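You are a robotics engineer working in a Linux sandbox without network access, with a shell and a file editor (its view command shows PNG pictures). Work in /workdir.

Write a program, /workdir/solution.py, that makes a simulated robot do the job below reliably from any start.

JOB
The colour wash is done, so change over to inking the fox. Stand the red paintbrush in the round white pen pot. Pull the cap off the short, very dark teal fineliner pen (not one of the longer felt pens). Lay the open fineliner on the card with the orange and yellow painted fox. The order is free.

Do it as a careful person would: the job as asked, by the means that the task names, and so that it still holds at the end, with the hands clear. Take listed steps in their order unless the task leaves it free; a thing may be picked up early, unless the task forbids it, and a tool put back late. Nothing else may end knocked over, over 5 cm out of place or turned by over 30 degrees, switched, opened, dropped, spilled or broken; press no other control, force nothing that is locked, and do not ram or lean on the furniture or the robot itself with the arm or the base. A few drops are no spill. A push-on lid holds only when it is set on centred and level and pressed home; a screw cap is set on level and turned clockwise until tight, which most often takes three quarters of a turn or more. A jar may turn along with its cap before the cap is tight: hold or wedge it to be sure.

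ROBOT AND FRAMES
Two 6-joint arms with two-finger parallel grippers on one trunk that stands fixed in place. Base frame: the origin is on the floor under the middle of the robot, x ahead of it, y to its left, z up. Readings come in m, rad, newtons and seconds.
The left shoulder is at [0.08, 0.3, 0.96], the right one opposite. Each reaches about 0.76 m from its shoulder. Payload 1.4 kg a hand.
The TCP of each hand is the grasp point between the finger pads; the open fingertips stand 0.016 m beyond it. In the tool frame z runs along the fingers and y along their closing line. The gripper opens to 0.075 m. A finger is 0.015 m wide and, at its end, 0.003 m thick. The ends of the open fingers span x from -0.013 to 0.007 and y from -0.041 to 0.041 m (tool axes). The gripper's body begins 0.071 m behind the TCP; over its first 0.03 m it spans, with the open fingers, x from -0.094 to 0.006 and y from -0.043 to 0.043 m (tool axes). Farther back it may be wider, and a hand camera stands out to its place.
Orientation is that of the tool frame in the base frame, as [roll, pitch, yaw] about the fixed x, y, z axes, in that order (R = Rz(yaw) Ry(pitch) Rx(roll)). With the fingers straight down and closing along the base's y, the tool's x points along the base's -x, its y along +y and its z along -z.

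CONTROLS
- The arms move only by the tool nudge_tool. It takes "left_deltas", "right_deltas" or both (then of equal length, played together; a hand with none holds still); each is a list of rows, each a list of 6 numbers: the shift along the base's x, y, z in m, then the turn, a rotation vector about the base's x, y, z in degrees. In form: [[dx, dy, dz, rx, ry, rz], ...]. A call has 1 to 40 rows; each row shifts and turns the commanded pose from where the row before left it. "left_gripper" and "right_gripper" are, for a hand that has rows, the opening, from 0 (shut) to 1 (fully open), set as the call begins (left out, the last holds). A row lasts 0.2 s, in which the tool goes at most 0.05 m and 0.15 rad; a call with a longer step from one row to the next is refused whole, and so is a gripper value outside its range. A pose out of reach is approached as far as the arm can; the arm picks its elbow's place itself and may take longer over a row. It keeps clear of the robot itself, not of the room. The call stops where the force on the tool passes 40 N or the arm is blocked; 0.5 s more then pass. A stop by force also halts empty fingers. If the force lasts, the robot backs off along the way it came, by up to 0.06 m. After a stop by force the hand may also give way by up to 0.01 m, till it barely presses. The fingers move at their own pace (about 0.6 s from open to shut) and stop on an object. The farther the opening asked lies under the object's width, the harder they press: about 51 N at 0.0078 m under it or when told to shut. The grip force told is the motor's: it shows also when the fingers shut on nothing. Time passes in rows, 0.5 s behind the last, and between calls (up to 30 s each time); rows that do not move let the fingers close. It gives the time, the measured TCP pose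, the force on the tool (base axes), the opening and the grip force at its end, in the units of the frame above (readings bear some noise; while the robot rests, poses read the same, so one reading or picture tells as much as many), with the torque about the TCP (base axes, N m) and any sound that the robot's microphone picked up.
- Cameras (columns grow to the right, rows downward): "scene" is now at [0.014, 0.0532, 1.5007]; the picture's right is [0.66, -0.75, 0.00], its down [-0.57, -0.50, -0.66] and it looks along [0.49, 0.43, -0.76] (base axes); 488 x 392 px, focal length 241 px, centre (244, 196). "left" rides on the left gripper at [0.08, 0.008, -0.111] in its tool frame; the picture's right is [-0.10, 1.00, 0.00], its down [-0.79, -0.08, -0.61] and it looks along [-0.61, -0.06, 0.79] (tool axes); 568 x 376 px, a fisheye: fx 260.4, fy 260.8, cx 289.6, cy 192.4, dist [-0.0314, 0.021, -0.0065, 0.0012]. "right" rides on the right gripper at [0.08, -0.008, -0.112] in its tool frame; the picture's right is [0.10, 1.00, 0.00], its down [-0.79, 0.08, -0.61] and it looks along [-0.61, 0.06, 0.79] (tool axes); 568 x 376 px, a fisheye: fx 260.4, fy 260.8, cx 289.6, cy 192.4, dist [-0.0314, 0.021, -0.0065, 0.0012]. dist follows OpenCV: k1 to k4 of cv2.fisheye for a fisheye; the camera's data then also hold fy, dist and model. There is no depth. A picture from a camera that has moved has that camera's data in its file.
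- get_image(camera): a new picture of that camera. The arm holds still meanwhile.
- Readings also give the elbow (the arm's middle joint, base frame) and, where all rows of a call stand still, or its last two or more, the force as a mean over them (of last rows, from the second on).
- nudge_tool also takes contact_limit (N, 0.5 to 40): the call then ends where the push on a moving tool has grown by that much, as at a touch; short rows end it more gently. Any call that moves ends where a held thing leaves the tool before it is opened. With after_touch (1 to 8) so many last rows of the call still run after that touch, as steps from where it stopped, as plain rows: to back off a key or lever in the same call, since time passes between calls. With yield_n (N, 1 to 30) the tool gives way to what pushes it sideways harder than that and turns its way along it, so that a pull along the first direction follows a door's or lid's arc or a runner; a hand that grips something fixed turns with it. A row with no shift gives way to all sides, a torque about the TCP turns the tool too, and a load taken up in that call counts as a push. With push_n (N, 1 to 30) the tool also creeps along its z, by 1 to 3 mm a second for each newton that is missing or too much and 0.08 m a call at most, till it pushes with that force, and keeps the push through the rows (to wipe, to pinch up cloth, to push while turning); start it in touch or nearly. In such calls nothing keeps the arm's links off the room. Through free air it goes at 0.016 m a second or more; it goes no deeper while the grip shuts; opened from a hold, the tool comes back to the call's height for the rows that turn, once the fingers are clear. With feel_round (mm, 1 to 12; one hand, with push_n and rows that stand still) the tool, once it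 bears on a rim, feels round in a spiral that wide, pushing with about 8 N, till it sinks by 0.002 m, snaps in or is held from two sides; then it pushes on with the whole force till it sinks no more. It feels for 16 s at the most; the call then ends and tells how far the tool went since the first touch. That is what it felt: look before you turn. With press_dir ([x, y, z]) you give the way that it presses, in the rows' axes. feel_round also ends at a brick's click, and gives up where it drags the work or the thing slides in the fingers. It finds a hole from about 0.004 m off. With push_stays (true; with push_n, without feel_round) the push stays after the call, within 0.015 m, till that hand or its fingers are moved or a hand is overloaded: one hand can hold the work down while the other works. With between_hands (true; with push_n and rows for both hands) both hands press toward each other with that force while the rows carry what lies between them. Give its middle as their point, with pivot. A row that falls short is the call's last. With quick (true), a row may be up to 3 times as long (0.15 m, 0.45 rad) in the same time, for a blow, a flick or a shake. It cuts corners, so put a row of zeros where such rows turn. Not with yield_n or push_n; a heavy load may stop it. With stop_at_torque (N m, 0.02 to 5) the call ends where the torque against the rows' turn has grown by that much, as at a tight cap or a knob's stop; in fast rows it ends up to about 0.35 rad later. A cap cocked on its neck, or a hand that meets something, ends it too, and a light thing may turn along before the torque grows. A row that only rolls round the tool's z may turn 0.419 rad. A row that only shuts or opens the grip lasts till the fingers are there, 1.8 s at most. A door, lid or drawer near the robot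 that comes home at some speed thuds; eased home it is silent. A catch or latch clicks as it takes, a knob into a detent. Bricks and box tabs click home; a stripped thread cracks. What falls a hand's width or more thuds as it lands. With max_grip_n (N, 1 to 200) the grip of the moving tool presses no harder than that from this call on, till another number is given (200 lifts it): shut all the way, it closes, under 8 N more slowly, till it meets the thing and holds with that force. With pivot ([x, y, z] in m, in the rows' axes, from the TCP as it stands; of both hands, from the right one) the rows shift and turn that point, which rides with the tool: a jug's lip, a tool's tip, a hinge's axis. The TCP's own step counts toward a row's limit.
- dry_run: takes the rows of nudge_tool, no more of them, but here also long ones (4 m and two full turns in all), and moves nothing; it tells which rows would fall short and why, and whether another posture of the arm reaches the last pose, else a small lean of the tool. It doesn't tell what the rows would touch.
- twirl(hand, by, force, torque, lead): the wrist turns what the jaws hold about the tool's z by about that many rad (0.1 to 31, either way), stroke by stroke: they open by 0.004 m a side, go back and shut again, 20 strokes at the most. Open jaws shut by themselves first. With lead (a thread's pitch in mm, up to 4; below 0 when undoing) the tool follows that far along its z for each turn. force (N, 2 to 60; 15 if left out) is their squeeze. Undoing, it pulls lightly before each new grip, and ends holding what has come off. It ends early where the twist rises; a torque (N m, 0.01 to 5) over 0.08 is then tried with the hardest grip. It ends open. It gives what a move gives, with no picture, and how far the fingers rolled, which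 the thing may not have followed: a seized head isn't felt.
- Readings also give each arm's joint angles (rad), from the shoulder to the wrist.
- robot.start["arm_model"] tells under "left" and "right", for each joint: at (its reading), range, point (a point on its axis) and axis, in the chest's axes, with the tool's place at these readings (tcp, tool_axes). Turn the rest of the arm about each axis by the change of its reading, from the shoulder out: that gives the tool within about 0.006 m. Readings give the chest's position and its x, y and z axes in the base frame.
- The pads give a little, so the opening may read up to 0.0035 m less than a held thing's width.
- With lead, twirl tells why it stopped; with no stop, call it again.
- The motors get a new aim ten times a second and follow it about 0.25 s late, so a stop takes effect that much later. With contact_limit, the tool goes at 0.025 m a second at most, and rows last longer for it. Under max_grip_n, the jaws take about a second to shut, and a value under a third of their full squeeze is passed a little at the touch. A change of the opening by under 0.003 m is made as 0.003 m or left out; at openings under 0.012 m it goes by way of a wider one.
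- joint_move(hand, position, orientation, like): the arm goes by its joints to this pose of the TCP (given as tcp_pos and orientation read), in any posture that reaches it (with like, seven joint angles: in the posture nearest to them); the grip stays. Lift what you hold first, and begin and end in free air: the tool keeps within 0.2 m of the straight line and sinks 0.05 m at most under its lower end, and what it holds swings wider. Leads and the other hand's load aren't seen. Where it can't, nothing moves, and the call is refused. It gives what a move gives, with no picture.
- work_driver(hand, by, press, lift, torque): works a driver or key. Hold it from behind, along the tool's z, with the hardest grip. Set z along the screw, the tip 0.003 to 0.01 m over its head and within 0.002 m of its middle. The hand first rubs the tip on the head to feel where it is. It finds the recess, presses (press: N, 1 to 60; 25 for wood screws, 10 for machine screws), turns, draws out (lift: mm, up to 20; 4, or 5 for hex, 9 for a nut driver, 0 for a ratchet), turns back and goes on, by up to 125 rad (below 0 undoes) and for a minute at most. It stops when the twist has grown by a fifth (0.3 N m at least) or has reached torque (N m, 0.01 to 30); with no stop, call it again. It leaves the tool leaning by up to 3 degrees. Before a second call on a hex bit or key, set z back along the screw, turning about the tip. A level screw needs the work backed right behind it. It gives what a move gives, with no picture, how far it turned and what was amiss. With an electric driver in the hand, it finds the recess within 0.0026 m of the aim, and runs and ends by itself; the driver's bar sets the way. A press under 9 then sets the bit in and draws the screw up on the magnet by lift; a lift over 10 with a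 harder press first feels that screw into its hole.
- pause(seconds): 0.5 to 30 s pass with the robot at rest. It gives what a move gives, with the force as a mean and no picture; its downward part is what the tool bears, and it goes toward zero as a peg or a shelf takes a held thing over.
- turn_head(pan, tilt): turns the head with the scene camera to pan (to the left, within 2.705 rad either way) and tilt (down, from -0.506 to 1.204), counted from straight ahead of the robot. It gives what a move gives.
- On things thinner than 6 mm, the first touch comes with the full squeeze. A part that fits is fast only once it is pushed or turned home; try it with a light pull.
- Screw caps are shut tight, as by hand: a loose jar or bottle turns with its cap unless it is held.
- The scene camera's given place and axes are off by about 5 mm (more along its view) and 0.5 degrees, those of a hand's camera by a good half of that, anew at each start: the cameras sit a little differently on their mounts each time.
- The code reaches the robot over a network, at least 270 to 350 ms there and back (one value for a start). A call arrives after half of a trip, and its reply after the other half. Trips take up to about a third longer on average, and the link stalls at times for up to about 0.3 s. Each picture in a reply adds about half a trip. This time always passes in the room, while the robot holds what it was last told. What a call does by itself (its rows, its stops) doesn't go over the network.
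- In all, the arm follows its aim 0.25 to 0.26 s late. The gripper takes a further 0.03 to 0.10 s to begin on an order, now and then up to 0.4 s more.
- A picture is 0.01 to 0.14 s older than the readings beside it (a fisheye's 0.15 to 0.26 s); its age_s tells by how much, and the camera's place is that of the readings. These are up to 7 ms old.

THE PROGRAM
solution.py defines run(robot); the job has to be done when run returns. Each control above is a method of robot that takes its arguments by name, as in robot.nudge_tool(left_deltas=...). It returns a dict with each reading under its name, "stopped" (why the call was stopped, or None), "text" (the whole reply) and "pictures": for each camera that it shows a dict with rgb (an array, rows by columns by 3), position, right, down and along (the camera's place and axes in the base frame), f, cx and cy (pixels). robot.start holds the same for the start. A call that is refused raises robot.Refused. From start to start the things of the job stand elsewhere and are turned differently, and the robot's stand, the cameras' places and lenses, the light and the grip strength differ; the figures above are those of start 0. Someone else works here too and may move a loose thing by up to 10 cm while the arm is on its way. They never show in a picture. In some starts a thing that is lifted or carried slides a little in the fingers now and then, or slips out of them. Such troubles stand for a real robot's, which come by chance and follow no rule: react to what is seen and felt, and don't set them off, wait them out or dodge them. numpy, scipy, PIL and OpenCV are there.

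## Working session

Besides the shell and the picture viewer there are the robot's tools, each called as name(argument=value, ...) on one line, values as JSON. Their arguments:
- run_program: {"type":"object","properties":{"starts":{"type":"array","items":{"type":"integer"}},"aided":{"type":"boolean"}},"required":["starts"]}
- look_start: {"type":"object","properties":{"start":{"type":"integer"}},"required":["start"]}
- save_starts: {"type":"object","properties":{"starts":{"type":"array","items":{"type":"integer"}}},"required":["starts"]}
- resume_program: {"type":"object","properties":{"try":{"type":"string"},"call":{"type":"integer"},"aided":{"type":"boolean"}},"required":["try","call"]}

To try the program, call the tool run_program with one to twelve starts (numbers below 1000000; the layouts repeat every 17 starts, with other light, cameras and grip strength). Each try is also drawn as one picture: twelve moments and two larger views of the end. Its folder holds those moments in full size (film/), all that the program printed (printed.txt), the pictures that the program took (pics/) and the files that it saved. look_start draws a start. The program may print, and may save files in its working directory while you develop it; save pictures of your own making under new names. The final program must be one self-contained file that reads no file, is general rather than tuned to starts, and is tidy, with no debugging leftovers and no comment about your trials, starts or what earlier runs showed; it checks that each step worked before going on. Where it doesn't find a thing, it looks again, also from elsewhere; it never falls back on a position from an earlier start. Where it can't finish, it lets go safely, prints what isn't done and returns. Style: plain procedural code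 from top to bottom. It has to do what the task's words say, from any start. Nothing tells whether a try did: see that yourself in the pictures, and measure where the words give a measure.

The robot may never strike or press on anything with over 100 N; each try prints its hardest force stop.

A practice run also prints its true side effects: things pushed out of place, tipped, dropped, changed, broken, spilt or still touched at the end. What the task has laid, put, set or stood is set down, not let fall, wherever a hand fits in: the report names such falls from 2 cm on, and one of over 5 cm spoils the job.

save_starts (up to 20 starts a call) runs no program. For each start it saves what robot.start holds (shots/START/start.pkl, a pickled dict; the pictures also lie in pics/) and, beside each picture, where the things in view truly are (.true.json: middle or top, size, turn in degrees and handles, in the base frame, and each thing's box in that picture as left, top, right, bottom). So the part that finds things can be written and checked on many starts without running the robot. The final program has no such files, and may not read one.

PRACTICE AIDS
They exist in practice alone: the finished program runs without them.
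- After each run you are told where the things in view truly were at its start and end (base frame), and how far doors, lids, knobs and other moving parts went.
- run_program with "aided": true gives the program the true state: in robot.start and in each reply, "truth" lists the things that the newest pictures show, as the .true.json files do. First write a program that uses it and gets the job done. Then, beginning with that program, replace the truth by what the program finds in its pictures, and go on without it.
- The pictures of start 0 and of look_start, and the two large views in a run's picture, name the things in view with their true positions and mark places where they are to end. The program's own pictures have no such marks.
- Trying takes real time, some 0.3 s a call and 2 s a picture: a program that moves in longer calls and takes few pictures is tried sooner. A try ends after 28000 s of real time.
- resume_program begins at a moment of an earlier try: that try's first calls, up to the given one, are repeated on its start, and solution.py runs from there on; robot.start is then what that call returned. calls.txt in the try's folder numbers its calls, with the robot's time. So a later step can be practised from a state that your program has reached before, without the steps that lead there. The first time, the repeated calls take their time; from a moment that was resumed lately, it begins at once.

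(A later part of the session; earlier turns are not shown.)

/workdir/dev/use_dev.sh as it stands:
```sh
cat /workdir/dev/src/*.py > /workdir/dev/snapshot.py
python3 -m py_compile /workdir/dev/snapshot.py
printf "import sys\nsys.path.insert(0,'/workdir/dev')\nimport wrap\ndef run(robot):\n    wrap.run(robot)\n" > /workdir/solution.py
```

```bash
cd /workdir; cat dev/src/e_skills.py
```

```text
# ---------------------------------------------------------------- picking up and putting down

def holder_of(job, *names):
    return next((hand for hand, load in job["held"].items() if load and load[0] in names), None)


def plan_put(job, hand, load, rods, dislike):
    """Cost and the best of these poses for laying the load down, rolled about its axis to suit the arm."""
    index, roll = combinations(np.arange(len(rods)), np.radians(np.arange(-50, 51, 10)))
    rods = rods[index] @ turn("x", roll)
    poses = resting(rods @ np.linalg.inv(load[1]), RELEASE_OPENING)
    cost, best = cheapest(job, hand, poses, dislike[index] + 6 * roll ** 2, RELEASE_OPENING, load)
    return cost, rods[best]


def plan_on_desk(job, hand, load):
    """A place on the bare desk near the hand, with the lead end toward the robot if that can be had."""
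    spots, size = MAP[::15, ::15].reshape(-1, 3), LENGTH[load[0]] / 2
    room = room_at(job, spots)
    for name, reach in (("pot", 0.08), ("card", 0.09), ("brush", 0.08)):
        if name in job["things"] and name != load[0]:
            room = np.minimum(room, norm(spots - middle(name, job["things"][name])) - reach)
    dislike = 4 * tightness(room - size / 2, size / 2 + 0.06) + 3 * norm(spots - place(tool(job, hand)))
    dislike += 3 * np.abs(spots[:, 1])
    index, heading = combinations(np.argsort(dislike)[:40], np.radians(np.arange(0, 360, 20)))
    rods = lying(load[0], spots[index, 0], spots[index, 1], heading)
    return plan_put(job, hand, load, rods, dislike[index] + 20 * size * (1 + np.cos(heading)))


def plan_on_card(job, hand, load):
    """A place on the card that leaves both ends of the pen well inside its edges."""
    x, y, heading = combinations(np.arange(-0.04, 0.041, 0.01), np.arange(-0.03, 0.031, 0.01), np.radians(np.arange(0, 360, 10)))
    ends = np.abs(np.c_[x, y]) + LENGTH[load[0]] / 2 * np.abs(np.c_[np.cos(heading), np.sin(heading)])
    spare = (CARD_HALF - ends).min(1)
    card = job["things"]["card"]
    middles = transform(card, np.c_[x, y, 0 * x])
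    rods = lying(load[0], middles[:, 0], middles[:, 1], heading + heading_of(card))
    return plan_put(job, hand, load, rods, 25 * np.hypot(x, y) + 80 * np.maximum(0.018 - spare, 0))


def plan_in_pot(job, hand, load):
    """The brush standing on its handle in the middle of the pot, leaning a little away from the hand."""
    bearing, lean = combinations(np.radians(np.arange(-180, 180, 10)), np.radians(np.arange(8, 30, 3)))
    rods = (job["things"]["pot"] @ turn("z", bearing) @ shift(-POT_HEIGHT / 2 * np.tan(lean), 0, POT_FLOOR)
            @ turn("y", np.pi / 2 + lean))
    poses = rods @ np.linalg.inv(load[1])
    entry = shift(z=TRAVEL_HEIGHT - DESK) @ poses
    cost, best = cheapest(job, hand, poses, 10 * (lean - 0.25) ** 2 + strain(job, hand, entry), PICK_OPENING)
    return cost, rods[best]


def plan_pick(job, name, plan_onward):
    """Hand and tool pose, in the rod's frame, for a grip that also suits the next step where there is one."""
    rod, rolls, plans = job["things"][name], np.radians(np.arange(-16, 17, 4)), []
    for backward in (0, 1):
        for hand, lean in zip(*combinations(list(SIDE), np.radians([-25, -12, 0, 12, 25, 40]))):
            reach = LENGTH[name] / 2 if backward else GRIP_AT[name]
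            grip = shift(z=PINCH) @ turn("y", lean) @ turn("z", np.pi * backward) @ shift(reach)
            grasps = turn("x", rolls) @ np.linalg.inv(grip)
            cost, best = cheapest(job, hand, rod @ grasps, 25 * rolls ** 2 + 2 * lean ** 2, PICK_OPENING)
            if cost < 20:
                usable = plan_onward and (name == "open pen" or not backward)
                onward = min(plan_onward(job, hand, (name, grip))[0], 30) if usable else 30
                plans.append((cost + onward, str(hand), grasps[best]))
    if not plans:
        raise RuntimeError(f"neither hand can get at the {name}")
    return min(plans, key=lambda plan: plan[0])[1:]


def hover(job, hand, pose, width=None):
    """Goes to above a low pose and makes sure that the pot has not come in the way."""
    load = job["held"][hand]
    travel(job, hand, raised(job, hand, pose, load), width)
    view = look(job, hand)
    if "pot" in job["things"] and not job["potted"]:
        spot(job, [view, look(job, "scene")], "pot")
    if gap_to_room(job, *body(job, hand, pose, load=load)) < -0.002:
        raise RuntimeError("the pot is in the hand's way")


def pick_up(job, name, plan_onward=None):
    """Takes a rod off the desk, looking at it again on the way down."""
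    park_both(job)
    hand, grasp = plan_pick(job, name, plan_onward)
    hover(job, hand, job["things"][name] @ grasp, PICK_OPENING)
    for height, tolerance in ((0.04, 0.008), (0.012, 0.004)):
        settle(job, hand, shift(z=height) @ job["things"][name] @ grasp, tolerance, step=height / 2)
        check_unmoved(job, [look(job, hand)], name, 2 * tolerance)
    goal = job["things"][name] @ grasp
    glide(job, hand, resting(goal, PICK_OPENING), step=0.006)
    set_grip(job, hand, RELEASE_OPENING)
    touch_down(job, hand, shift(z=-0.002) @ goal, 0.002)
    set_grip(job, hand, 0)
    if not 0.005 < opening(job, hand) < 0.013:
        set_grip(job, hand, PICK_OPENING)
        raise RuntimeError(f"the fingers did not close on the {name}")
    grip = np.linalg.inv(tool(job, hand)) @ job["things"][name]
    slant, backward = np.arctan(-grip[2, 0] / grip[0, 0]), grip[0, 0] < 0
    job["held"][hand] = name, shift(grip[0, 3], 0, grip[2, 3]) @ turn("y", slant) @ turn("z", np.pi * backward)
    job["lifted"].add(name)
    glide(job, hand, shift(z=0.03) @ tool(job, hand), step=0.008)
    rise(job, hand)


def let_go(job, hand, width=RELEASE_OPENING):
    """Opens the fingers, at first only so far that the load can settle, and draws them off as far as there is room."""
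    name, grip = job["held"][hand]
    inward = (tool(job, hand) @ grip)[:3, 2]
    job["set down"].add(name)
    unload(job, hand)
    set_grip(job, hand, max(opening(job, hand) + 0.004, 0.0125))
    set_grip(job, hand, width)
    way = shift(*np.outer(-inward, np.linspace(0, 0.025, 5))) @ tool(job, hand)
    free = np.minimum(gap_to_room(job, *body(job, hand, way)), 0.012)
    nudge(job, {hand: np.concatenate([shift(z=[0, 0.006]) @ way[0], shift(z=0.012) @ way[free >= free[0]]])})
    rise(job, hand)


def lay_down(job, hand, rod, onto=None):
    """Lays the load at this pose, following the thing that it is to lie on."""
    def goal():
        return resting(rod @ np.linalg.inv(job["held"][hand][1]), RELEASE_OPENING)

    hover(job, hand, goal())
    settle(job, hand, shift(z=0.045) @ goal(), 0.008)
    view = look(job, hand)
    if onto:
        before = place(job["things"][onto])
        check_unmoved(job, [view], onto, 0.015)
        rod = shift(*place(job["things"][onto]) - before) @ rod
        measure_load(job, hand, [view])
    settle(job, hand, shift(z=0.012) @ goal(), 0.004, step=0.01)
    touch_down(job, hand, goal(), 0 if view["sure"] else 0.01)
    let_go(job, hand)


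def put_on_desk(job, hand):
    """Lays the load on the bare desk. One that sits too askew in the fingers for that is levelled by the desk."""
    park(job, OTHER[hand])
    name = job["held"][hand][0]
    for load in (job["held"][hand], (name, shift(LENGTH[name] / 2, 0, PINCH))):
        cost, rod = plan_on_desk(job, hand, load)
        if cost < np.inf:
            job["held"][hand] = load
            return lay_down(job, hand, rod)
    raise RuntimeError("no free place on the desk is within reach")


# ---------------------------------------------------------------- the cap

def cap_grasp(roll, lean):
    """The pulling tool's pose in the pen's frame: so near the cap's end that the fingers miss the barrel."""
    return shift(-0.0035) @ turn("x", roll) @ turn("y", -lean) @ shift(0.001, 0, -0.005)


def plan_pull(job, holder):
    """The pen's pose in the air, and the other hand's grasp on its cap, that leave both arms room to recoil."""
    puller, grip = OTHER[holder], job["held"][holder][1]
    x, y, heading, roll, spread, lean = combinations(
        np.arange(0.28, 0.58, 0.04), np.arange(-0.2, 0.33, 0.04), np.radians(np.arange(120, 241, 15)),
        np.radians([15, 30, 45, 60, 75]), np.radians([90, 110]), np.radians([20, 35]))
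    pens = shift(x, y, TRAVEL_HEIGHT + 0.04) @ turn("z", heading) @ turn("x", np.pi + SIDE[holder] * roll)
    grasps = cap_grasp(SIDE[puller] * spread, lean)
    costs = (roll - spread / 2) ** 2 + spread + lean
    for along in (-0.12, -0.06, 0, 0.05):
        below = place(pens @ shift(along))
        costs += 8 * np.maximum(0.08 - room_at(job, below), 0)
        if "pot" in job["things"]:
            costs += 8 * np.maximum(0.08 - norm(below[:, :2] - place(job["things"]["pot"])[:2]), 0)
    tools = {holder: pens @ np.linalg.inv(grip), puller: pens @ grasps}
    costs += sum(strain(job, hand, tools[hand]) for hand in SIDE)
    best = np.argsort(costs)[:400]
    costs, arms = costs[best], []
    for hand, way in ((holder, -1), (puller, 1)):
        forces = np.linspace(0, way * HARDEST_PULL * pens[best, :3, 0], 4)
        recoil = pulling(job, hand, tools[hand][best], forces)
        centres, radii = body(job, hand, recoil, PICK_OPENING)
        gaps = np.minimum(gap_to_room(job, centres, radii), gap_to_own_arm(centres, radii))
        costs += strain(job, hand, recoil[2]) + 30 * np.maximum(0.04 - gaps, 0).sum(0) + tightness(gaps[0], 0.04)
        arms.append((centres[0], radii))
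    costs += tightness(gap_between(*arms), 0.02)
    return costs.min(), pens[best[costs.argmin()]], grasps[best[costs.argmin()]]


def held_end_thickness(job, hand):
    view = look(job, hand)
    return end_thickness(view, measure_load(job, hand, [view]))


def take_cap(job, holder):
    """Holds the pen out and closes the other hand on its cap. Gives the cap's pose in that hand."""
    puller = OTHER[holder]
    park(job, puller)
    rise(job, holder)
    cap_is_out = held_end_thickness(job, holder) > BARREL_THICKNESS and job["held"][holder][1][0, 3] > 0.04
    cost, pen, grasp = plan_pull(job, holder)
    if cost > 30 or not cap_is_out:
        put_on_desk(job, holder)
        raise RuntimeError("the cap can't be reached with this grip on the pen")
    travel(job, holder, pen @ np.linalg.inv(job["held"][holder][1]))
    pen = measure_load(job, holder, [look(job, holder)])
    travel(job, puller, pen @ grasp @ shift(z=-0.08), PICK_OPENING)
    for back, tolerance in ((0.028, 0.004), (0, 0.002)):
        pen = measure_load(job, holder, [look(job, holder), look(job, puller)])
        settle(job, puller, pen @ grasp @ shift(z=-back), tolerance, step=0.008)
    set_grip(job, puller, 0)
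    return np.linalg.inv(cap_grasp(0, np.arcsin(-grasp[0, 2])))


def draw_apart(job, holder, axis):
    """Pulls harder and harder along the axis until the hands part, easing off in between in case of a jam.

    Tells whether they have parted, and whether the cap was heard to pop.
    """
    puller, start = OTHER[holder], {hand: tool(job, hand) for hand in SIDE}
    levels, popped = list(range(0, HARDEST_PULL + 1, PULL_STEP)) * 2 + [0], False
    for before, level in zip(levels, levels[1:]):
        forces = np.outer(np.linspace(before, level, abs(level - before) + 1), axis)
        nudge(job, {holder: pulling(job, holder, start[holder], -forces),
                    puller: pulling(job, puller, start[puller], forces)}, still=1, may_stop=True)
        popped |= "pop" in job["reading"]["text"]
        apart = place(tool(job, puller) - start[puller] - tool(job, holder) + start[holder]) @ axis
        if apart > 0.045 or job["reading"]["stopped"]:
            break
    return apart > 0.03, popped


def pull_cap(job, holder):
    """Pulls the cap off with the other hand, and sorts out what each hand then holds."""
    puller, cap_grip = OTHER[holder], take_cap(job, holder)
    pen_grip, job["held"][holder] = job["held"][holder][1], None
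    job["things"]["cap"] = lying_under("cap", tool(job, puller) @ cap_grip)
    parted, popped = draw_apart(job, holder, (tool(job, holder) @ pen_grip)[:3, 0])
    has_pen, has_cap = opening(job, holder) > EMPTY_OPENING, parted and opening(job, puller) > EMPTY_OPENING
    if not has_cap:
        set_grip(job, puller, PICK_OPENING)
        glide(job, puller, tool(job, puller) @ shift(z=-0.06), may_stop=True)
    job["held"][holder] = "pen", pen_grip
    looks_open = has_pen and held_end_thickness(job, holder) < (BARREL_THICKNESS if popped else NIB_THICKNESS)
    job["uncapped"] = looks_open or (popped and has_cap)
    if job["uncapped"]:
        job["held"][holder] = "open pen", pen_grip @ shift(LENGTH["open pen"] - LENGTH["pen"])
    if has_cap:
        job["held"][puller] = "cap" if job["uncapped"] or has_pen else "pen", cap_grip
    if not has_pen:
        unload(job, holder)
        raise RuntimeError("the pen was drawn out of the holding hand")
    if not job["uncapped"]:
        raise RuntimeError("the cap did not come off")
```

```bash
cd /workdir; cat dev/src/f_run.py; cat dev/q.sh; cat dev/lg.sh
```

```text
# ---------------------------------------------------------------- the job

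def do_fineliner(job):
    """Uncaps the fineliner and lays it on the card, going on from however far that has got."""
    if not holder_of(job, "pen", "open pen", "cap"):
        find(job, "card")
        pick_up(job, find_pen(job), plan_on_card)
    if holder_of(job, "pen") and not holder_of(job, "cap"):
        pull_cap(job, holder_of(job, "pen"))
    if holder_of(job, "cap"):
        put_on_desk(job, holder_of(job, "cap"))
    hand = holder_of(job, "open pen")
    if hand is None:
        return
    park_both(job)
    spot(job, [look(job, "scene")], "card")
    cost, rod = plan_on_card(job, hand, job["held"][hand])
    if cost > 30:
        put_on_desk(job, hand)
        raise RuntimeError("the card is out of reach with this grip")
    lay_down(job, hand, rod, onto="card")


def do_cap(job):
    """Picks up a cap that has fallen on the bare desk, and sets it down out of the way."""
    if not holder_of(job, "cap"):
        point = place(job["things"]["cap"])
        found = [pose for view in look_at(job, point) for score, pose in candidates(view, "cap", point, 0.2)
                 if score > SEEN["cap"] and room_at(job, place(pose))[0] > 0.02]
        if not found:
            raise LookupError("the fallen cap is not on the bare desk")
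        job["things"]["cap"] = found[0]
        pick_up(job, "cap")
    put_on_desk(job, holder_of(job, "cap"))


def check_cap(job):
    return "cap" in job["set down"]


def shows_pen(job, views):
    """Whether the pictures show the whole fineliner, dark against the card, where it was last seen."""
    poses = job["things"]["open pen"] @ shift(y=np.linspace(-0.01, 0.01, 11))
    return likeness(views, "dark line", poses).max() > 0.5


def check_pen(job):
    """Whether a close look shows the open fineliner lying on the card."""
    if not job["uncapped"] or any(job["held"].values()):
        return False
    find(job, "card")
    views = look_at(job, place(job["things"]["card"]))
    spot(job, views, "card")
    card = job["things"]["card"]
    if not (spot(job, views, "open pen") and shows_pen(job, views)):
        return False
    points = transform(np.linalg.inv(card) @ job["things"]["open pen"], along_rod("open pen", 3))
    return bool(np.all((CARD_HALF - np.abs(points[:, :2])).min(1) > [-0.012, 0.015, -0.012]))


def do_brush(job):
    """Stands the brush in the pot, going on from however far that has got. The free hand watches from the side."""
    if not holder_of(job, "brush"):
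        find(job, "pot")
        find(job, "brush")
        pick_up(job, "brush", plan_in_pot)
    hand = holder_of(job, "brush")
    park_both(job)
    cost, rod = plan_in_pot(job, hand, job["held"][hand])
    if cost > 30:
        put_on_desk(job, hand)
        raise RuntimeError("the pot is out of reach with this grip")
    rod = shift(*-place(job["things"]["pot"])) @ rod

    def goal(height, grip):
        return shift(z=height) @ shift(*place(job["things"]["pot"])) @ rod @ np.linalg.inv(grip)

    travel(job, hand, goal(POT_HEIGHT + 0.04, job["held"][hand][1]))
    look(job, hand)
    look_at(job, place(job["things"]["pot"]) + [0, 0, POT_HEIGHT + 0.01])
    for height in (POT_HEIGHT + 0.012, 0.04):
        views = [look(job, "scene"), look(job, OTHER[hand])]
        check_unmoved(job, views, "pot", 0.015)
        grip = np.linalg.inv(tool(job, hand)) @ measure_load(job, hand, [view for view in views if view["sure"]])
        if min(gap_to_room(job, *body(job, hand, goal(0, grip))), solve(job, hand, goal(0, grip))[1]) < 0:
            raise RuntimeError("the brush has slid in the fingers")
        settle(job, hand, goal(height, grip), 0.004, step=0.008)
    check_unmoved(job, [look(job, "scene"), look(job, OTHER[hand])], "pot", 0.015)
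    park(job, OTHER[hand])
    touch_down(job, hand, goal(0.004, grip), -0.003)
    job["potted"] = True
    let_go(job, hand, PICK_OPENING)


def standing_score(job, views):
    """How well the pictures agree with the brush standing on the pot's floor and leaning on its rim."""
    def score(bearing, x, y):
        foot = np.stack([x, y, POT_FLOOR + 0 * x], -1)
        up = place(turn("z", bearing) @ shift(POT_RADIUS - 0.007, 0, POT_HEIGHT)) - foot
        slant = turn("z", np.arctan2(up[:, 1], up[:, 0])) @ turn("y", np.pi / 2 + np.arccos(up[:, 2] / norm(up)))
        return likeness(views, "brush", job["things"]["pot"] @ shift(*foot.T) @ slant)

    return max(maximise(score, [bearing, 0, 0], [0.5, 0.024, 0.024], rounds=3)[1] for bearing in np.arange(0, 6.2, 1.05))


def check_brush(job):
    """Whether the brush is seen to stand in the pot."""
    if "brush" not in job["lifted"] or any(job["held"].values()):
        return False
    views = [find(job, "pot")] + look_at(job, place(job["things"]["pot"]) + [0, 0, POT_HEIGHT])
    job["potted"] = standing_score(job, views) > 0.25
    return job["potted"]


def get_ready(job):
    """Folds the arms away, fits the hand cameras' mounts, maps the desk and locates the hands over it."""
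    robot = job["robot"]
    robot.turn_head(pan=0.1, tilt=1.0)
    for hand in SIDE:
        glide(job, hand, shift(z=0.04) @ tool(job, hand), step=0.015)
        park(job, hand)
        pictures = [robot.start["pictures"][hand], robot.get_image(camera=hand)["pictures"][hand]]
        job["mount"][hand] = fit_mount(hand, pictures, opening(job, hand))
    scene = look(job, "scene")
    map_desk(job, scene)
    for name in ("pot", "brush"):
        for _, pose in candidates(scene, name)[:1]:
            job["things"][name] = pose
    for hand in SIDE:
        at_start = dict(job, reading=robot.start)
        locate_hand(at_start, make_view(at_start, hand, robot.start["pictures"][hand]))
        if not job["sightings"][hand]:
            look_at(job, MAP.reshape(-1, 3)[job["room"].argmax()], [hand])


def clear_hands(job):
    """Sets down whatever is still held and folds the arms away."""
    for hand in list(SIDE) * 2:
        try:
            if job["held"][hand]:
                put_on_desk(job, hand)
            park(job, hand)
        except (RuntimeError, job["robot"].Refused) as trouble:
            print(f"The {hand} hand is not clear yet: {trouble}.")


def achieve(job, work, is_done, tries=8):
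    """Works at one part of the job until it is seen to be done or the tries are used up, and clears the hands."""
    done = False
    for tries_left in range(tries, -1, -1):
        try:
            done = is_done(job)
            if done or not tries_left:
                break
            work(job)
        except (RuntimeError, job["robot"].Refused) as trouble:
            print(f"A step has failed: {trouble}.")
        except LookupError as trouble:
            print(f"Giving up this part: {trouble}.")
            break
    clear_hands(job)
    return done


def run(robot):
    job = {"robot": robot, "reading": robot.start, "things": {}, "held": dict.fromkeys(SIDE),
           "lifted": set(), "set down": set(), "uncapped": False, "potted": False,
           "sightings": {hand: [] for hand in SIDE}, "bias": dict.fromkeys(SIDE, np.zeros(6)),
           "offset": dict.fromkeys(SIDE, np.eye(4)), "twist": dict.fromkeys(SIDE, np.eye(4)),
           "mount": {hand: make_pose(*MOUNT[hand]) for hand in SIDE}}
    try:
        get_ready(job)
    except (RuntimeError, robot.Refused) as trouble:
        print(f"Nothing is done: {trouble}.")
        return
    pen_done = achieve(job, do_fineliner, check_pen)
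    if pen_done:
        achieve(job, do_cap, check_cap, tries=3)
    brush_done = achieve(job, do_brush, check_brush)
    if not (pen_done and shows_pen(job, [look(job, "scene")])):
        pen_done = achieve(job, do_fineliner, check_pen, tries=4)
    parts = {"pulling the cap off the fineliner": job["uncapped"],
             "laying the open fineliner on the fox card": pen_done,
             "standing the paintbrush in the pen pot": brush_done}
    for part, done in parts.items():
        print(f"{'Done' if done else 'Not done'}: {part}.")
mkdir -p /workdir/dev/queue; rm -f /workdir/dev/queue/*; chmod 777 /workdir/dev/queue; i=10; for s in "$@"; do echo "$s" > /workdir/dev/queue/$i.q; i=$((i+1)); done; sh /workdir/dev/use_dev.sh
# lg.sh run 'from-regex' nlines [nomoves]
f=$(ls -d /workdir/runs/${1%%_*}_start${1##*_})/dbg.txt
awk -v r="$2" '$0~r{p=1} p' $f | { if [ -n "$4" ]; then grep -v '^       #\|fit_load'; else grep -v fit_load; fi; } | head -$3 | sed -e 's/ x\[[^]]*\] z\[[^]]*\]>/>/g' -e 's/nudge_tool //' -e 's/  */ /g' -e 's/view://g' -e 's/ tw\[[^]]*\]//' | cut -c1-190
```

```bash
cd /workdir; sh dev/q.sh; cat solution.py; ls runs | tail -5; cat dev/t17.py
```

```text
import sys
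sys.path.insert(0,'/workdir/dev')
import wrap
def run(robot):
    wrap.run(robot)
016_start180
016_start181
017_start178
018_start178
019_start178
import sys,re,glob,pickle,numpy as np,wrap
from scipy.spatial.transform import Rotation as R
P=wrap.load()
for d in sorted(glob.glob('/workdir/runs/'+sys.argv[1]+'_start*')):
    try: L=pickle.load(open(d+'/log.pkl','rb'))
    except Exception: continue
    o=[];prev=False
    for i,(n,kw,r) in enumerate(L):
        both=n=='nudge_tool' and 'left_deltas' in kw and 'right_deltas' in kw
        if both:
            T={h:P.read_pose({'reading':r},h) for h in P.SIDE}
            if not prev:
                T0={h:P.read_pose({'reading':L[i-1][2]},h) for h in P.SIDE};o.append('|');r0=L[i-1][2]
            rel=np.degrees(P.turn_between(T0['left'],T['left'])-P.turn_between(T0['right'],T['right']))
            ax=np.sum(kw['left_deltas'],0)[:3];ax/=np.linalg.norm(ax)+1e-9
            F=(np.array(r['right_contact_force'])-r['left_contact_force'])@ax/2
            ap=(P.place(T['left']-T['right'])-P.place(T0['left']-T0['right']))@ax
            o.append(f"{F:.0f}N,{np.linalg.norm(rel):.0f}d,{ap*1000:.0f}mm{'P' if 'pop' in r['text'] else ''}{'S' if r['stopped'] else ''}")
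        prev=both
    print(d.split('/')[-1],*o)
```

run_program(starts=[182,183,184,185,186,187,188,189,190,191,192,193])

```text
start 182: the program ran to its end; ended at 266 s after 123 calls; force stops 0; side effects: none; picture: runs/020_start182/film.png
truly, at the start (base frame, m): red paintbrush middle [0.358, -0.12, 0.764], turned -90.0 degrees; pen pot middle [0.488, 0.029, 0.809], turned 113.0 degrees; fineliner middle [0.454, 0.17, 0.765], turned -90.0 degrees; painted fox card middle [0.73, 0.07, 0.76], turned -92.0 degrees; fineliner cap middle [0.405, 0.171, 0.765], turned -90.0 degrees; pencil middle [0.54, 0.38, 0.764], turned -87.0 degrees; blank card middle [0.635, -0.25, 0.76], turned -93.0 degrees; clear ruler middle [0.662, 0.255, 0.761], turned -60.0 degrees; pencil sketch card middle [0.64, 0.428, 0.76], turned -86.0 degrees; dark red pen cap middle [0.685, 0.262, 0.764], turned -146.0 degrees; scarlet pen cap middle [0.696, 0.337, 0.764], turned -157.0 degrees; scarlet felt pen middle [0.723, 0.273, 0.764], turned -157.0 degrees; paper ball middle [0.58, -0.58, 0.775], turned -70.0 degrees; dark red felt pen middle [0.723, 0.204, 0.764], turned -146.0 degrees; yellow paint pan middle [0.765, -0.28, 0.766], turned -50.0 degrees; red paint pan middle [0.765, -0.318, 0.766], turned -10.0 degrees
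truly, at the end (base frame, m): red paintbrush middle [0.499, 0.046, 0.84], turned -134.0 degrees; pen pot middle [0.488, 0.029, 0.809], turned 113.0 degrees; fineliner middle [0.715, 0.064, 0.766], turned -52.0 degrees; painted fox card middle [0.73, 0.07, 0.76], turned -92.0 degrees
truly, parts that move: spray button slides from 0 (shut) to 5 (open) mm: -0 at the start, -0 to -0 on the way, -0 at the end
Done: pulling the cap off the fineliner.
Done: laying the open fineliner on the fox card.
Done: standing the paintbrush in the pen pot.

start 183: the program ran to its end; ended at 257 s after 116 calls; force stops 0; side effects: none; picture: runs/020_start183/film.png
truly, at the start (base frame, m): red paintbrush middle [0.358, -0.07, 0.764], turned -90.0 degrees; pen pot middle [0.502, 0.132, 0.809], turned 42.0 degrees; fineliner middle [0.454, 0.22, 0.765], turned -90.0 degrees; painted fox card middle [0.73, 0.12, 0.76], turned -92.0 degrees; fineliner cap middle [0.405, 0.221, 0.765], turned -90.0 degrees; pencil middle [0.54, 0.43, 0.764], turned -87.0 degrees; blank card middle [0.635, -0.2, 0.76], turned -93.0 degrees; clear ruler middle [0.662, 0.305, 0.761], turned -60.0 degrees; paper ball middle [0.58, -0.53, 0.775], turned -70.0 degrees; dark red pen cap middle [0.685, 0.312, 0.764], turned -146.0 degrees; pencil sketch card middle [0.64, 0.478, 0.76], turned -86.0 degrees; scarlet pen cap middle [0.696, 0.387, 0.764], turned -157.0 degrees; scarlet felt pen middle [0.723, 0.323, 0.764], turned -157.0 degrees; dark red felt pen middle [0.723, 0.254, 0.764], turned -146.0 degrees; red paint pan middle [0.765, -0.268, 0.766], turned -10.0 degrees; yellow paint pan middle [0.765, -0.23, 0.766], turned -50.0 degrees
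truly, at the end (base frame, m): red paintbrush middle [0.488, 0.095, 0.841], turned -22.0 degrees; pen pot middle [0.471, 0.086, 0.809], turned 42.0 degrees; fineliner middle [0.723, 0.111, 0.766], turned -57.0 degrees; painted fox card middle [0.73, 0.12, 0.76], turned -92.0 degrees
truly, parts that move: spray button slides from 0 (shut) to 5 (open) mm: -0 at the start, -0 to -0 on the way, -0 at the end
Done: pulling the cap off the fineliner.
Done: laying the open fineliner on the fox card.
Done: standing the paintbrush in the pen pot.

start 184: the program ran to its end; ended at 265 s after 120 calls; force stops 0; side effects: none; picture: runs/020_start184/film.png
truly, at the start (base frame, m): red paintbrush middle [0.479, -0.185, 0.764], turned -45.0 degrees; pen pot middle [0.404, -0.077, 0.809], turned -35.0 degrees; fineliner middle [0.342, 0.088, 0.765], turned -45.0 degrees; painted fox card middle [0.608, 0.212, 0.76], turned -47.0 degrees; clear ruler middle [0.429, 0.295, 0.761], turned -15.0 degrees; dark red pen cap middle [0.44, 0.316, 0.764], turned -101.0 degrees; scarlet pen cap middle [0.395, 0.377, 0.764], turned -112.0 degrees; salmon pen cap middle [0.448, 0.367, 0.764], turned -100.0 degrees; scarlet felt pen middle [0.46, 0.351, 0.764], turned -112.0 degrees; dark red felt pen middle [0.509, 0.302, 0.764], turned -101.0 degrees; salmon felt pen middle [0.517, 0.355, 0.764], turned -100.0 degrees; pencil middle [0.255, 0.297, 0.764], turned -42.0 degrees; pencil sketch card middle [0.291, 0.402, 0.76], turned -41.0 degrees; orange felt pen middle [0.571, 0.323, 0.764], turned 73.0 degrees; plum felt pen middle [0.547, 0.452, 0.766], turned 173.0 degrees; violet felt pen middle [0.557, 0.451, 0.766], turned 173.0 degrees
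truly, at the end (base frame, m): red paintbrush middle [0.423, -0.08, 0.84], turned 23.0 degrees; pen pot middle [0.404, -0.077, 0.809], turned -35.0 degrees; fineliner middle [0.6, 0.21, 0.765], turned -66.0 degrees; painted fox card middle [0.608, 0.214, 0.76], turned -47.0 degrees; fan rotor middle [0.313, 0.603, 0.875], turned to 0.0 degrees (shut 0.0, open 360.0); pencil sketch card middle [0.291, 0.402, 0.76], turned -41.0 degrees; card drying fan middle [0.329, 0.618, 0.846], turned -45.0 degrees; pencil middle [0.255, 0.297, 0.764], turned -42.0 degrees; clear ruler middle [0.429, 0.295, 0.761], turned -15.0 degrees; scarlet felt pen middle [0.46, 0.351, 0.764], turned -112.0 degrees; desk lamp middle [0.364, 0.789, 0.988], turned -33.0 degrees
truly, parts that move: fan switch slides from 0 (shut) to 12 (open) mm: 0 at the start, 0 to 0 on the way, 0 at the end; fan rotor turns from 0 (shut) to 360 (open) degrees: 0 at the start, 0 to 0 on the way, 0 at the end; spray button slides from 0 (shut) to 5 (open) mm: -0 at the start, -0 to -0 on the way, -0 at the end
Done: pulling the cap off the fineliner.
Done: laying the open fineliner on the fox card.
Done: standing the paintbrush in the pen pot.

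start 185: the program ran to its end; ended at 280 s after 135 calls; force stops 0; side effects: none; picture: runs/020_start185/film.png
truly, at the start (base frame, m): red paintbrush middle [0.479, -0.185, 0.764], turned -45.0 degrees; pen pot middle [0.404, -0.084, 0.809], turned 42.0 degrees; fineliner middle [0.342, 0.088, 0.765], turned -45.0 degrees; painted fox card middle [0.608, 0.212, 0.76], turned -47.0 degrees; clear ruler middle [0.429, 0.295, 0.761], turned -15.0 degrees; dark red pen cap middle [0.44, 0.316, 0.764], turned -101.0 degrees; scarlet pen cap middle [0.395, 0.377, 0.764], turned -112.0 degrees; salmon pen cap middle [0.448, 0.367, 0.764], turned -100.0 degrees; scarlet felt pen middle [0.46, 0.351, 0.764], turned -112.0 degrees; dark red felt pen middle [0.509, 0.302, 0.764], turned -101.0 degrees; salmon felt pen middle [0.517, 0.355, 0.764], turned -100.0 degrees; pencil middle [0.255, 0.297, 0.764], turned -42.0 degrees; pencil sketch card middle [0.291, 0.402, 0.76], turned -41.0 degrees; orange felt pen middle [0.571, 0.323, 0.764], turned 73.0 degrees; plum felt pen middle [0.547, 0.452, 0.766], turned 173.0 degrees; violet felt pen middle [0.557, 0.451, 0.766], turned 173.0 degrees
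truly, at the end (base frame, m): red paintbrush middle [0.423, -0.081, 0.841], turned -53.0 degrees; pen pot middle [0.404, -0.084, 0.809], turned 42.0 degrees; fineliner middle [0.61, 0.215, 0.765], turned 180.0 degrees; painted fox card middle [0.609, 0.212, 0.76], turned -47.0 degrees; fan rotor middle [0.313, 0.603, 0.875], turned to 0.0 degrees (shut 0.0, open 360.0); pencil sketch card middle [0.291, 0.402, 0.76], turned -41.0 degrees; card drying fan middle [0.329, 0.618, 0.846], turned -45.0 degrees; pencil middle [0.255, 0.297, 0.764], turned -42.0 degrees; clear ruler middle [0.429, 0.295, 0.761], turned -15.0 degrees; scarlet felt pen middle [0.46, 0.351, 0.764], turned -112.0 degrees; desk lamp middle [0.364, 0.789, 0.988], turned -33.0 degrees
truly, parts that move: fan switch slides from 0 (shut) to 12 (open) mm: 0 at the start, 0 to 0 on the way, 0 at the end; fan rotor turns from 0 (shut) to 360 (open) degrees: 0 at the start, 0 to 0 on the way, 0 at the end; spray button slides from 0 (shut) to 5 (open) mm: -0 at the start, -0 to -0 on the way, -0 at the end
Done: pulling the cap off the fineliner.
Done: laying the open fineliner on the fox card.
Done: standing the paintbrush in the pen pot.

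start 186: the program ran to its end; ended at 258 s after 120 calls; force stops 0; side effects: none; picture: runs/020_start186/film.png
truly, at the start (base frame, m): red paintbrush middle [0.373, -0.009, 0.764], turned -45.0 degrees; pen pot middle [0.277, 0.185, 0.809], turned 165.0 degrees; fineliner middle [0.236, 0.264, 0.765], turned -45.0 degrees; painted fox card middle [0.502, 0.389, 0.76], turned -47.0 degrees; dark red felt pen middle [0.403, 0.479, 0.764], turned -101.0 degrees; clear ruler middle [0.323, 0.472, 0.761], turned -15.0 degrees; dark red pen cap middle [0.334, 0.493, 0.764], turned -101.0 degrees; fineliner cap middle [0.2, 0.23, 0.765], turned -45.0 degrees; orange felt pen middle [0.465, 0.499, 0.764], turned 73.0 degrees; orange pen cap middle [0.532, 0.479, 0.764], turned 73.0 degrees; scarlet felt pen middle [0.354, 0.527, 0.764], turned -112.0 degrees; salmon felt pen middle [0.411, 0.531, 0.764], turned -100.0 degrees; salmon pen cap middle [0.342, 0.544, 0.764], turned -100.0 degrees; water glass middle [0.657, 0.39, 0.817], turned -45.0 degrees; eraser middle [0.569, 0.507, 0.765], turned -7.0 degrees; scarlet pen cap middle [0.289, 0.554, 0.764], turned -112.0 degrees
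truly, at the end (base frame, m): red paintbrush middle [0.284, 0.204, 0.841], turned 91.0 degrees; pen pot middle [0.277, 0.185, 0.809], turned 165.0 degrees; fineliner middle [0.496, 0.392, 0.765], turned 175.0 degrees; painted fox card middle [0.502, 0.389, 0.76], turned -47.0 degrees; pencil middle [0.148, 0.474, 0.764], turned -42.0 degrees; pencil sketch card middle [0.185, 0.578, 0.76], turned -41.0 degrees; scarlet pen cap middle [0.289, 0.554, 0.764], turned -112.0 degrees; clear ruler middle [0.323, 0.472, 0.761], turned -15.0 degrees; dark red pen cap middle [0.334, 0.493, 0.764], turned -101.0 degrees; salmon pen cap middle [0.342, 0.544, 0.764], turned -100.0 degrees; scarlet felt pen middle [0.354, 0.527, 0.764], turned -112.0 degrees; dark red felt pen middle [0.403, 0.479, 0.764], turned -101.0 degrees; salmon felt pen middle [0.411, 0.531, 0.764], turned -100.0 degrees; orange felt pen middle [0.465, 0.499, 0.764], turned 73.0 degrees; plum felt pen middle [0.441, 0.629, 0.766], turned 173.0 degrees; violet felt pen middle [0.451, 0.628, 0.766], turned 173.0 degrees
truly, parts that move: fan rotor turns from 0 (shut) to 360 (open) degrees: 0 at the start, 0 to 0 on the way, 0 at the end; fan switch slides from 0 (shut) to 12 (open) mm: 0 at the start, 0 to 0 on the way, 0 at the end; spray button slides from 0 (shut) to 5 (open) mm: -0 at the start, -0 to -0 on the way, -0 at the end
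Done: pulling the cap off the fineliner.
Done: laying the open fineliner on the fox card.
Done: standing the paintbrush in the pen pot.

start 187: the program ran to its end; ended at 266 s after 133 calls; force stops 0; side effects: none; picture: runs/020_start187/film.png
truly, at the start (base frame, m): red paintbrush middle [0.479, 0.097, 0.764], turned -45.0 degrees; pen pot middle [0.425, 0.274, 0.809], turned -20.0 degrees; fineliner middle [0.342, 0.37, 0.765], turned -45.0 degrees; painted fox card middle [0.608, 0.495, 0.76], turned -47.0 degrees; fineliner cap middle [0.306, 0.336, 0.765], turned -45.0 degrees; clear ruler middle [0.429, 0.578, 0.761], turned -15.0 degrees; dark red pen cap middle [0.44, 0.599, 0.764], turned -101.0 degrees; dark red felt pen middle [0.509, 0.585, 0.764], turned -101.0 degrees; pencil middle [0.255, 0.58, 0.764], turned -42.0 degrees; scarlet felt pen middle [0.46, 0.634, 0.764], turned -112.0 degrees; orange felt pen middle [0.571, 0.605, 0.764], turned 73.0 degrees; salmon pen cap middle [0.448, 0.65, 0.764], turned -100.0 degrees; salmon felt pen middle [0.517, 0.637, 0.764], turned -100.0 degrees; scarlet pen cap middle [0.395, 0.66, 0.764], turned -112.0 degrees; orange pen cap middle [0.638, 0.585, 0.764], turned 73.0 degrees; blank card middle [0.767, 0.202, 0.76], turned -48.0 degrees
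truly, at the end (base frame, m): red paintbrush middle [0.438, 0.288, 0.84], turned -171.0 degrees; pen pot middle [0.425, 0.274, 0.809], turned -20.0 degrees; fineliner middle [0.609, 0.49, 0.765], turned -37.0 degrees; painted fox card middle [0.606, 0.496, 0.76], turned -47.0 degrees; pencil middle [0.255, 0.58, 0.764], turned -42.0 degrees; pencil sketch card middle [0.291, 0.684, 0.76], turned -41.0 degrees; clear ruler middle [0.429, 0.578, 0.761], turned -15.0 degrees; scarlet pen cap middle [0.395, 0.66, 0.764], turned -112.0 degrees; dark red pen cap middle [0.44, 0.599, 0.764], turned -101.0 degrees; salmon pen cap middle [0.448, 0.65, 0.764], turned -100.0 degrees; scarlet felt pen middle [0.46, 0.634, 0.764], turned -112.0 degrees; dark red felt pen middle [0.509, 0.585, 0.764], turned -101.0 degrees
truly, parts that move: spray button slides from 0 (shut) to 5 (open) mm: -0 at the start, -0 to -0 on the way, -0 at the end
Done: pulling the cap off the fineliner.
Done: laying the open fineliner on the fox card.
Done: standing the paintbrush in the pen pot.

start 188: the program ran to its end; ended at 273 s after 121 calls; force stops 0; side effects: none; picture: runs/020_start188/film.png
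truly, at the start (base frame, m): red paintbrush middle [0.55, -0.185, 0.764], turned -45.0 degrees; pen pot middle [0.486, -0.103, 0.809], turned 130.0 degrees; fineliner middle [0.413, 0.088, 0.765], turned -45.0 degrees; painted fox card middle [0.679, 0.212, 0.76], turned -47.0 degrees; pencil middle [0.325, 0.297, 0.764], turned -42.0 degrees; scarlet pen cap middle [0.466, 0.377, 0.764], turned -112.0 degrees; clear ruler middle [0.5, 0.295, 0.761], turned -15.0 degrees; dark red pen cap middle [0.511, 0.316, 0.764], turned -101.0 degrees; pencil sketch card middle [0.362, 0.402, 0.76], turned -41.0 degrees; salmon pen cap middle [0.519, 0.367, 0.764], turned -100.0 degrees; scarlet felt pen middle [0.531, 0.351, 0.764], turned -112.0 degrees; dark red felt pen middle [0.579, 0.302, 0.764], turned -101.0 degrees; salmon felt pen middle [0.588, 0.355, 0.764], turned -100.0 degrees; orange felt pen middle [0.642, 0.323, 0.764], turned 73.0 degrees; fineliner cap middle [0.377, 0.054, 0.765], turned -45.0 degrees; plum felt pen middle [0.617, 0.452, 0.766], turned 173.0 degrees
truly, at the end (base frame, m): red paintbrush middle [0.491, -0.085, 0.84], turned -118.0 degrees; pen pot middle [0.487, -0.103, 0.809], turned 130.0 degrees; fineliner middle [0.673, 0.213, 0.766], turned -87.0 degrees; painted fox card middle [0.678, 0.212, 0.76], turned -47.0 degrees; fan rotor middle [0.384, 0.603, 0.875], turned to 0.0 degrees (shut 0.0, open 360.0); pencil sketch card middle [0.362, 0.402, 0.76], turned -41.0 degrees; pencil middle [0.325, 0.297, 0.764], turned -42.0 degrees; card drying fan middle [0.399, 0.618, 0.846], turned -45.0 degrees; clear ruler middle [0.5, 0.295, 0.761], turned -15.0 degrees
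truly, parts that move: fan rotor turns from 0 (shut) to 360 (open) degrees: 0 at the start, 0 to 0 on the way, 0 at the end; fan switch slides from 0 (shut) to 12 (open) mm: 0 at the start, 0 to 0 on the way, 0 at the end; spray button slides from 0 (shut) to 5 (open) mm: -0 at the start, -0 to -0 on the way, -0 at the end
Done: pulling the cap off the fineliner.
Done: laying the open fineliner on the fox card.
Done: standing the paintbrush in the pen pot.

start 189: the program ran to its end; ended at 252 s after 116 calls; force stops 0; side effects: none; picture: runs/020_start189/film.png
truly, at the start (base frame, m): red paintbrush middle [0.308, -0.17, 0.764], turned -90.0 degrees; pen pot middle [0.473, -0.134, 0.809], turned 105.0 degrees; fineliner middle [0.404, 0.12, 0.765], turned -90.0 degrees; painted fox card middle [0.68, 0.02, 0.76], turned -92.0 degrees; pencil middle [0.49, 0.33, 0.764], turned -87.0 degrees; fineliner cap middle [0.355, 0.121, 0.765], turned -90.0 degrees; blank card middle [0.585, -0.3, 0.76], turned -93.0 degrees; pencil sketch card middle [0.59, 0.378, 0.76], turned -86.0 degrees; clear ruler middle [0.612, 0.205, 0.761], turned -60.0 degrees; scarlet pen cap middle [0.646, 0.287, 0.764], turned -157.0 degrees; dark red pen cap middle [0.635, 0.212, 0.764], turned -146.0 degrees; salmon pen cap middle [0.677, 0.243, 0.764], turned -145.0 degrees; scarlet felt pen middle [0.673, 0.223, 0.764], turned -157.0 degrees; orange paint pan middle [0.715, -0.292, 0.766], turned -90.0 degrees; yellow paint pan middle [0.715, -0.33, 0.766], turned -50.0 degrees; dark red felt pen middle [0.673, 0.154, 0.764], turned -146.0 degrees
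truly, at the end (base frame, m): red paintbrush middle [0.491, -0.128, 0.84], turned -147.0 degrees; pen pot middle [0.473, -0.134, 0.809], turned 105.0 degrees; fineliner middle [0.664, 0.013, 0.766], turned -63.0 degrees; painted fox card middle [0.68, 0.021, 0.76], turned -92.0 degrees; pencil middle [0.49, 0.33, 0.764], turned -87.0 degrees
truly, parts that move: spray button slides from 0 (shut) to 5 (open) mm: -0 at the start, -0 to -0 on the way, -0 at the end
Done: pulling the cap off the fineliner.
Done: laying the open fineliner on the fox card.
Done: standing the paintbrush in the pen pot.

start 190: the program ran to its end; ended at 252 s after 118 calls; force stops 0; side effects: none; picture: runs/020_start190/film.png
truly, at the start (base frame, m): red paintbrush middle [0.258, -0.22, 0.764], turned -90.0 degrees; pen pot middle [0.333, -0.066, 0.809], turned -160.0 degrees; fineliner middle [0.354, 0.07, 0.765], turned -90.0 degrees; painted fox card middle [0.63, -0.03, 0.76], turned -92.0 degrees; pencil middle [0.44, 0.28, 0.764], turned -87.0 degrees; blank card middle [0.535, -0.35, 0.76], turned -93.0 degrees; pencil sketch card middle [0.54, 0.328, 0.76], turned -86.0 degrees; scarlet pen cap middle [0.596, 0.237, 0.764], turned -157.0 degrees; clear ruler middle [0.562, 0.155, 0.761], turned -60.0 degrees; dark red pen cap middle [0.585, 0.162, 0.764], turned -146.0 degrees; fineliner cap middle [0.305, 0.071, 0.765], turned -90.0 degrees; salmon pen cap middle [0.627, 0.193, 0.764], turned -145.0 degrees; scarlet felt pen middle [0.623, 0.173, 0.764], turned -157.0 degrees; orange paint pan middle [0.665, -0.342, 0.766], turned -90.0 degrees; yellow paint pan middle [0.665, -0.38, 0.766], turned -50.0 degrees; red paint pan middle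 [0.665, -0.418, 0.766], turned -10.0 degrees
truly, at the end (base frame, m): red paintbrush middle [0.349, -0.056, 0.84], turned -124.0 degrees; pen pot middle [0.333, -0.066, 0.809], turned -160.0 degrees; fineliner middle [0.618, -0.035, 0.766], turned -53.0 degrees; painted fox card middle [0.63, -0.03, 0.76], turned -92.0 degrees; pencil middle [0.44, 0.28, 0.764], turned -87.0 degrees; paper ball middle [0.48, -0.68, 0.775], turned -70.0 degrees
truly, parts that move: spray button slides from 0 (shut) to 5 (open) mm: -0 at the start, -0 to -0 on the way, -0 at the end
Done: pulling the cap off the fineliner.
Done: laying the open fineliner on the fox card.
Done: standing the paintbrush in the pen pot.

start 191: the program ran to its end; ended at 260 s after 123 calls; force stops 0; side effects: none; picture: runs/020_start191/film.png
truly, at the start (base frame, m): red paintbrush middle [0.258, -0.07, 0.764], turned -90.0 degrees; pen pot middle [0.324, 0.149, 0.809], turned 158.0 degrees; fineliner middle [0.354, 0.22, 0.765], turned -90.0 degrees; painted fox card middle [0.63, 0.12, 0.76], turned -92.0 degrees; fineliner cap middle [0.305, 0.221, 0.765], turned -90.0 degrees; pencil middle [0.44, 0.43, 0.764], turned -87.0 degrees; clear ruler middle [0.562, 0.305, 0.761], turned -60.0 degrees; blank card middle [0.535, -0.2, 0.76], turned -93.0 degrees; dark red pen cap middle [0.585, 0.312, 0.764], turned -146.0 degrees; scarlet pen cap middle [0.596, 0.387, 0.764], turned -157.0 degrees; pencil sketch card middle [0.54, 0.478, 0.76], turned -86.0 degrees; scarlet felt pen middle [0.623, 0.323, 0.764], turned -157.0 degrees; salmon pen cap middle [0.627, 0.343, 0.764], turned -145.0 degrees; dark red felt pen middle [0.623, 0.254, 0.764], turned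 -146.0 degrees; paper ball middle [0.48, -0.53, 0.775], turned -70.0 degrees; red paint pan middle [0.665, -0.268, 0.766], turned -10.0 degrees
truly, at the end (base frame, m): red paintbrush middle [0.331, 0.167, 0.84], turned -82.0 degrees; pen pot middle [0.324, 0.149, 0.809], turned 158.0 degrees; fineliner middle [0.629, 0.126, 0.765], turned 134.0 degrees; painted fox card middle [0.626, 0.123, 0.76], turned -92.0 degrees; pencil middle [0.44, 0.43, 0.764], turned -87.0 degrees; paper ball middle [0.48, -0.53, 0.775], turned -70.0 degrees; pencil sketch card middle [0.54, 0.478, 0.76], turned -86.0 degrees
truly, parts that move: spray button slides from 0 (shut) to 5 (open) mm: -0 at the start, -0 to -0 on the way, -0 at the end
Done: pulling the cap off the fineliner.
Done: laying the open fineliner on the fox card.
Done: standing the paintbrush in the pen pot.

start 192: the program ran to its end; ended at 248 s after 117 calls; force stops 0; side effects: none; picture: runs/020_start192/film.png
truly, at the start (base frame, m): red paintbrush middle [0.308, -0.27, 0.764], turned -90.0 degrees; pen pot middle [0.338, -0.185, 0.809], turned 29.0 degrees; fineliner middle [0.404, 0.02, 0.765], turned -90.0 degrees; painted fox card middle [0.68, -0.08, 0.76], turned -92.0 degrees; pencil middle [0.49, 0.23, 0.764], turned -87.0 degrees; pencil sketch card middle [0.59, 0.278, 0.76], turned -86.0 degrees; blank card middle [0.585, -0.4, 0.76], turned -93.0 degrees; scarlet pen cap middle [0.646, 0.187, 0.764], turned -157.0 degrees; fineliner cap middle [0.355, 0.021, 0.765], turned -90.0 degrees; clear ruler middle [0.612, 0.105, 0.761], turned -60.0 degrees; dark red pen cap middle [0.635, 0.112, 0.764], turned -146.0 degrees; salmon pen cap middle [0.677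, 0.143, 0.764], turned -145.0 degrees; orange paint pan middle [0.715, -0.392, 0.766], turned -90.0 degrees; scarlet felt pen middle [0.673, 0.123, 0.764], turned -157.0 degrees; fan switch middle [0.734, 0.387, 0.788], slid to 0.0 (shut 0.0, open 0.012); yellow paint pan middle [0.715, -0.43, 0.766], turned -50.0 degrees
truly, at the end (base frame, m): red paintbrush middle [0.431, -0.156, 0.841], turned 7.0 degrees; pen pot middle [0.412, -0.164, 0.809], turned 29.0 degrees; fineliner middle [0.674, -0.097, 0.765], turned -110.0 degrees; painted fox card middle [0.68, -0.08, 0.76], turned -92.0 degrees
truly, parts that move: fan switch slides from 0 (shut) to 12 (open) mm: 0 at the start, 0 to 0 on the way, 0 at the end; fan rotor turns from 0 (shut) to 360 (open) degrees: 0 at the start, 0 to 0 on the way, 0 at the end; spray button slides from 0 (shut) to 5 (open) mm: -0 at the start, -0 to -0 on the way, -0 at the end
Done: pulling the cap off the fineliner.
Done: laying the open fineliner on the fox card.
Done: standing the paintbrush in the pen pot.

start 193: the program ran to its end; ended at 273 s after 125 calls; force stops 0; side effects: none; picture: runs/020_start193/film.png
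truly, at the start (base frame, m): red paintbrush middle [0.308, -0.27, 0.764], turned -90.0 degrees; pen pot middle [0.342, -0.118, 0.809], turned -5.0 degrees; fineliner middle [0.404, 0.02, 0.765], turned -90.0 degrees; painted fox card middle [0.68, -0.08, 0.76], turned -92.0 degrees; pencil middle [0.49, 0.23, 0.764], turned -87.0 degrees; pencil sketch card middle [0.59, 0.278, 0.76], turned -86.0 degrees; blank card middle [0.585, -0.4, 0.76], turned -93.0 degrees; scarlet pen cap middle [0.646, 0.187, 0.764], turned -157.0 degrees; fineliner cap middle [0.355, 0.021, 0.765], turned -90.0 degrees; clear ruler middle [0.612, 0.105, 0.761], turned -60.0 degrees; dark red pen cap middle [0.635, 0.112, 0.764], turned -146.0 degrees; salmon pen cap middle [0.677, 0.143, 0.764], turned -145.0 degrees; orange paint pan middle [0.715, -0.392, 0.766], turned -90.0 degrees; scarlet felt pen middle [0.673, 0.123, 0.764], turned -157.0 degrees; fan switch middle [0.734, 0.387, 0.788], slid to 0.0 (shut 0.0, open 0.012); yellow paint pan middle [0.715, -0.43, 0.766], turned -50.0 degrees
truly, at the end (base frame, m): red paintbrush middle [0.361, -0.12, 0.84], turned -29.0 degrees; pen pot middle [0.342, -0.118, 0.809], turned -5.0 degrees; fineliner middle [0.685, -0.075, 0.765], turned -103.0 degrees; painted fox card middle [0.68, -0.08, 0.76], turned -92.0 degrees
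truly, parts that move: fan switch slides from 0 (shut) to 12 (open) mm: 0 at the start, 0 to 0 on the way, 0 at the end; fan rotor turns from 0 (shut) to 360 (open) degrees: 0 at the start, 0 to 0 on the way, 0 at the end; spray button slides from 0 (shut) to 5 (open) mm: -0 at the start, -0 to -0 on the way, -0 at the end
Done: pulling the cap off the fineliner.
Done: laying the open fineliner on the fox card.
Done: standing the paintbrush in the pen pot.
```

```bash
cd /workdir/dev; python3 t17.py 020; ls ../runs/020_start182; grep -l "failed" ../runs/020_*/printed.txt
```

```text
020_start182 | 5N,0d,4mm 4N,1d,6mm 7N,1d,7mm -1N,33d,158mmP
020_start183 | 3N,1d,4mm 5N,1d,6mm -2N,23d,113mmP
020_start184 | 4N,1d,3mm 7N,1d,4mm -0N,27d,133mmP
020_start185 | 4N,1d,3mm 7N,1d,7mm -1N,29d,122mmP
020_start186 | 7N,1d,3mm 4N,17d,69mmP
020_start187 | 8N,0d,3mm 11N,1d,4mm 5N,28d,128mmP
020_start188 | 3N,0d,3mm 8N,1d,4mm 1N,26d,128mmP
020_start189 | 1N,1d,3mm 5N,1d,5mm 1N,24d,122mmP
020_start190 | 4N,1d,4mm 9N,1d,6mm 3N,24d,128mmP
020_start191 | 5N,1d,3mm 8N,2d,7mm 10N,2d,9mm 3N,39d,162mmP
020_start192 | 1N,1d,3mm 5N,1d,5mm 1N,24d,132mmP
020_start193 | 5N,0d,3mm 7N,1d,5mm 0N,24d,131mmP
calls.txt
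dbg.txt
film
film.png
log.pkl
pics
printed.txt
prog.txt
solution.py
views.pkl
```

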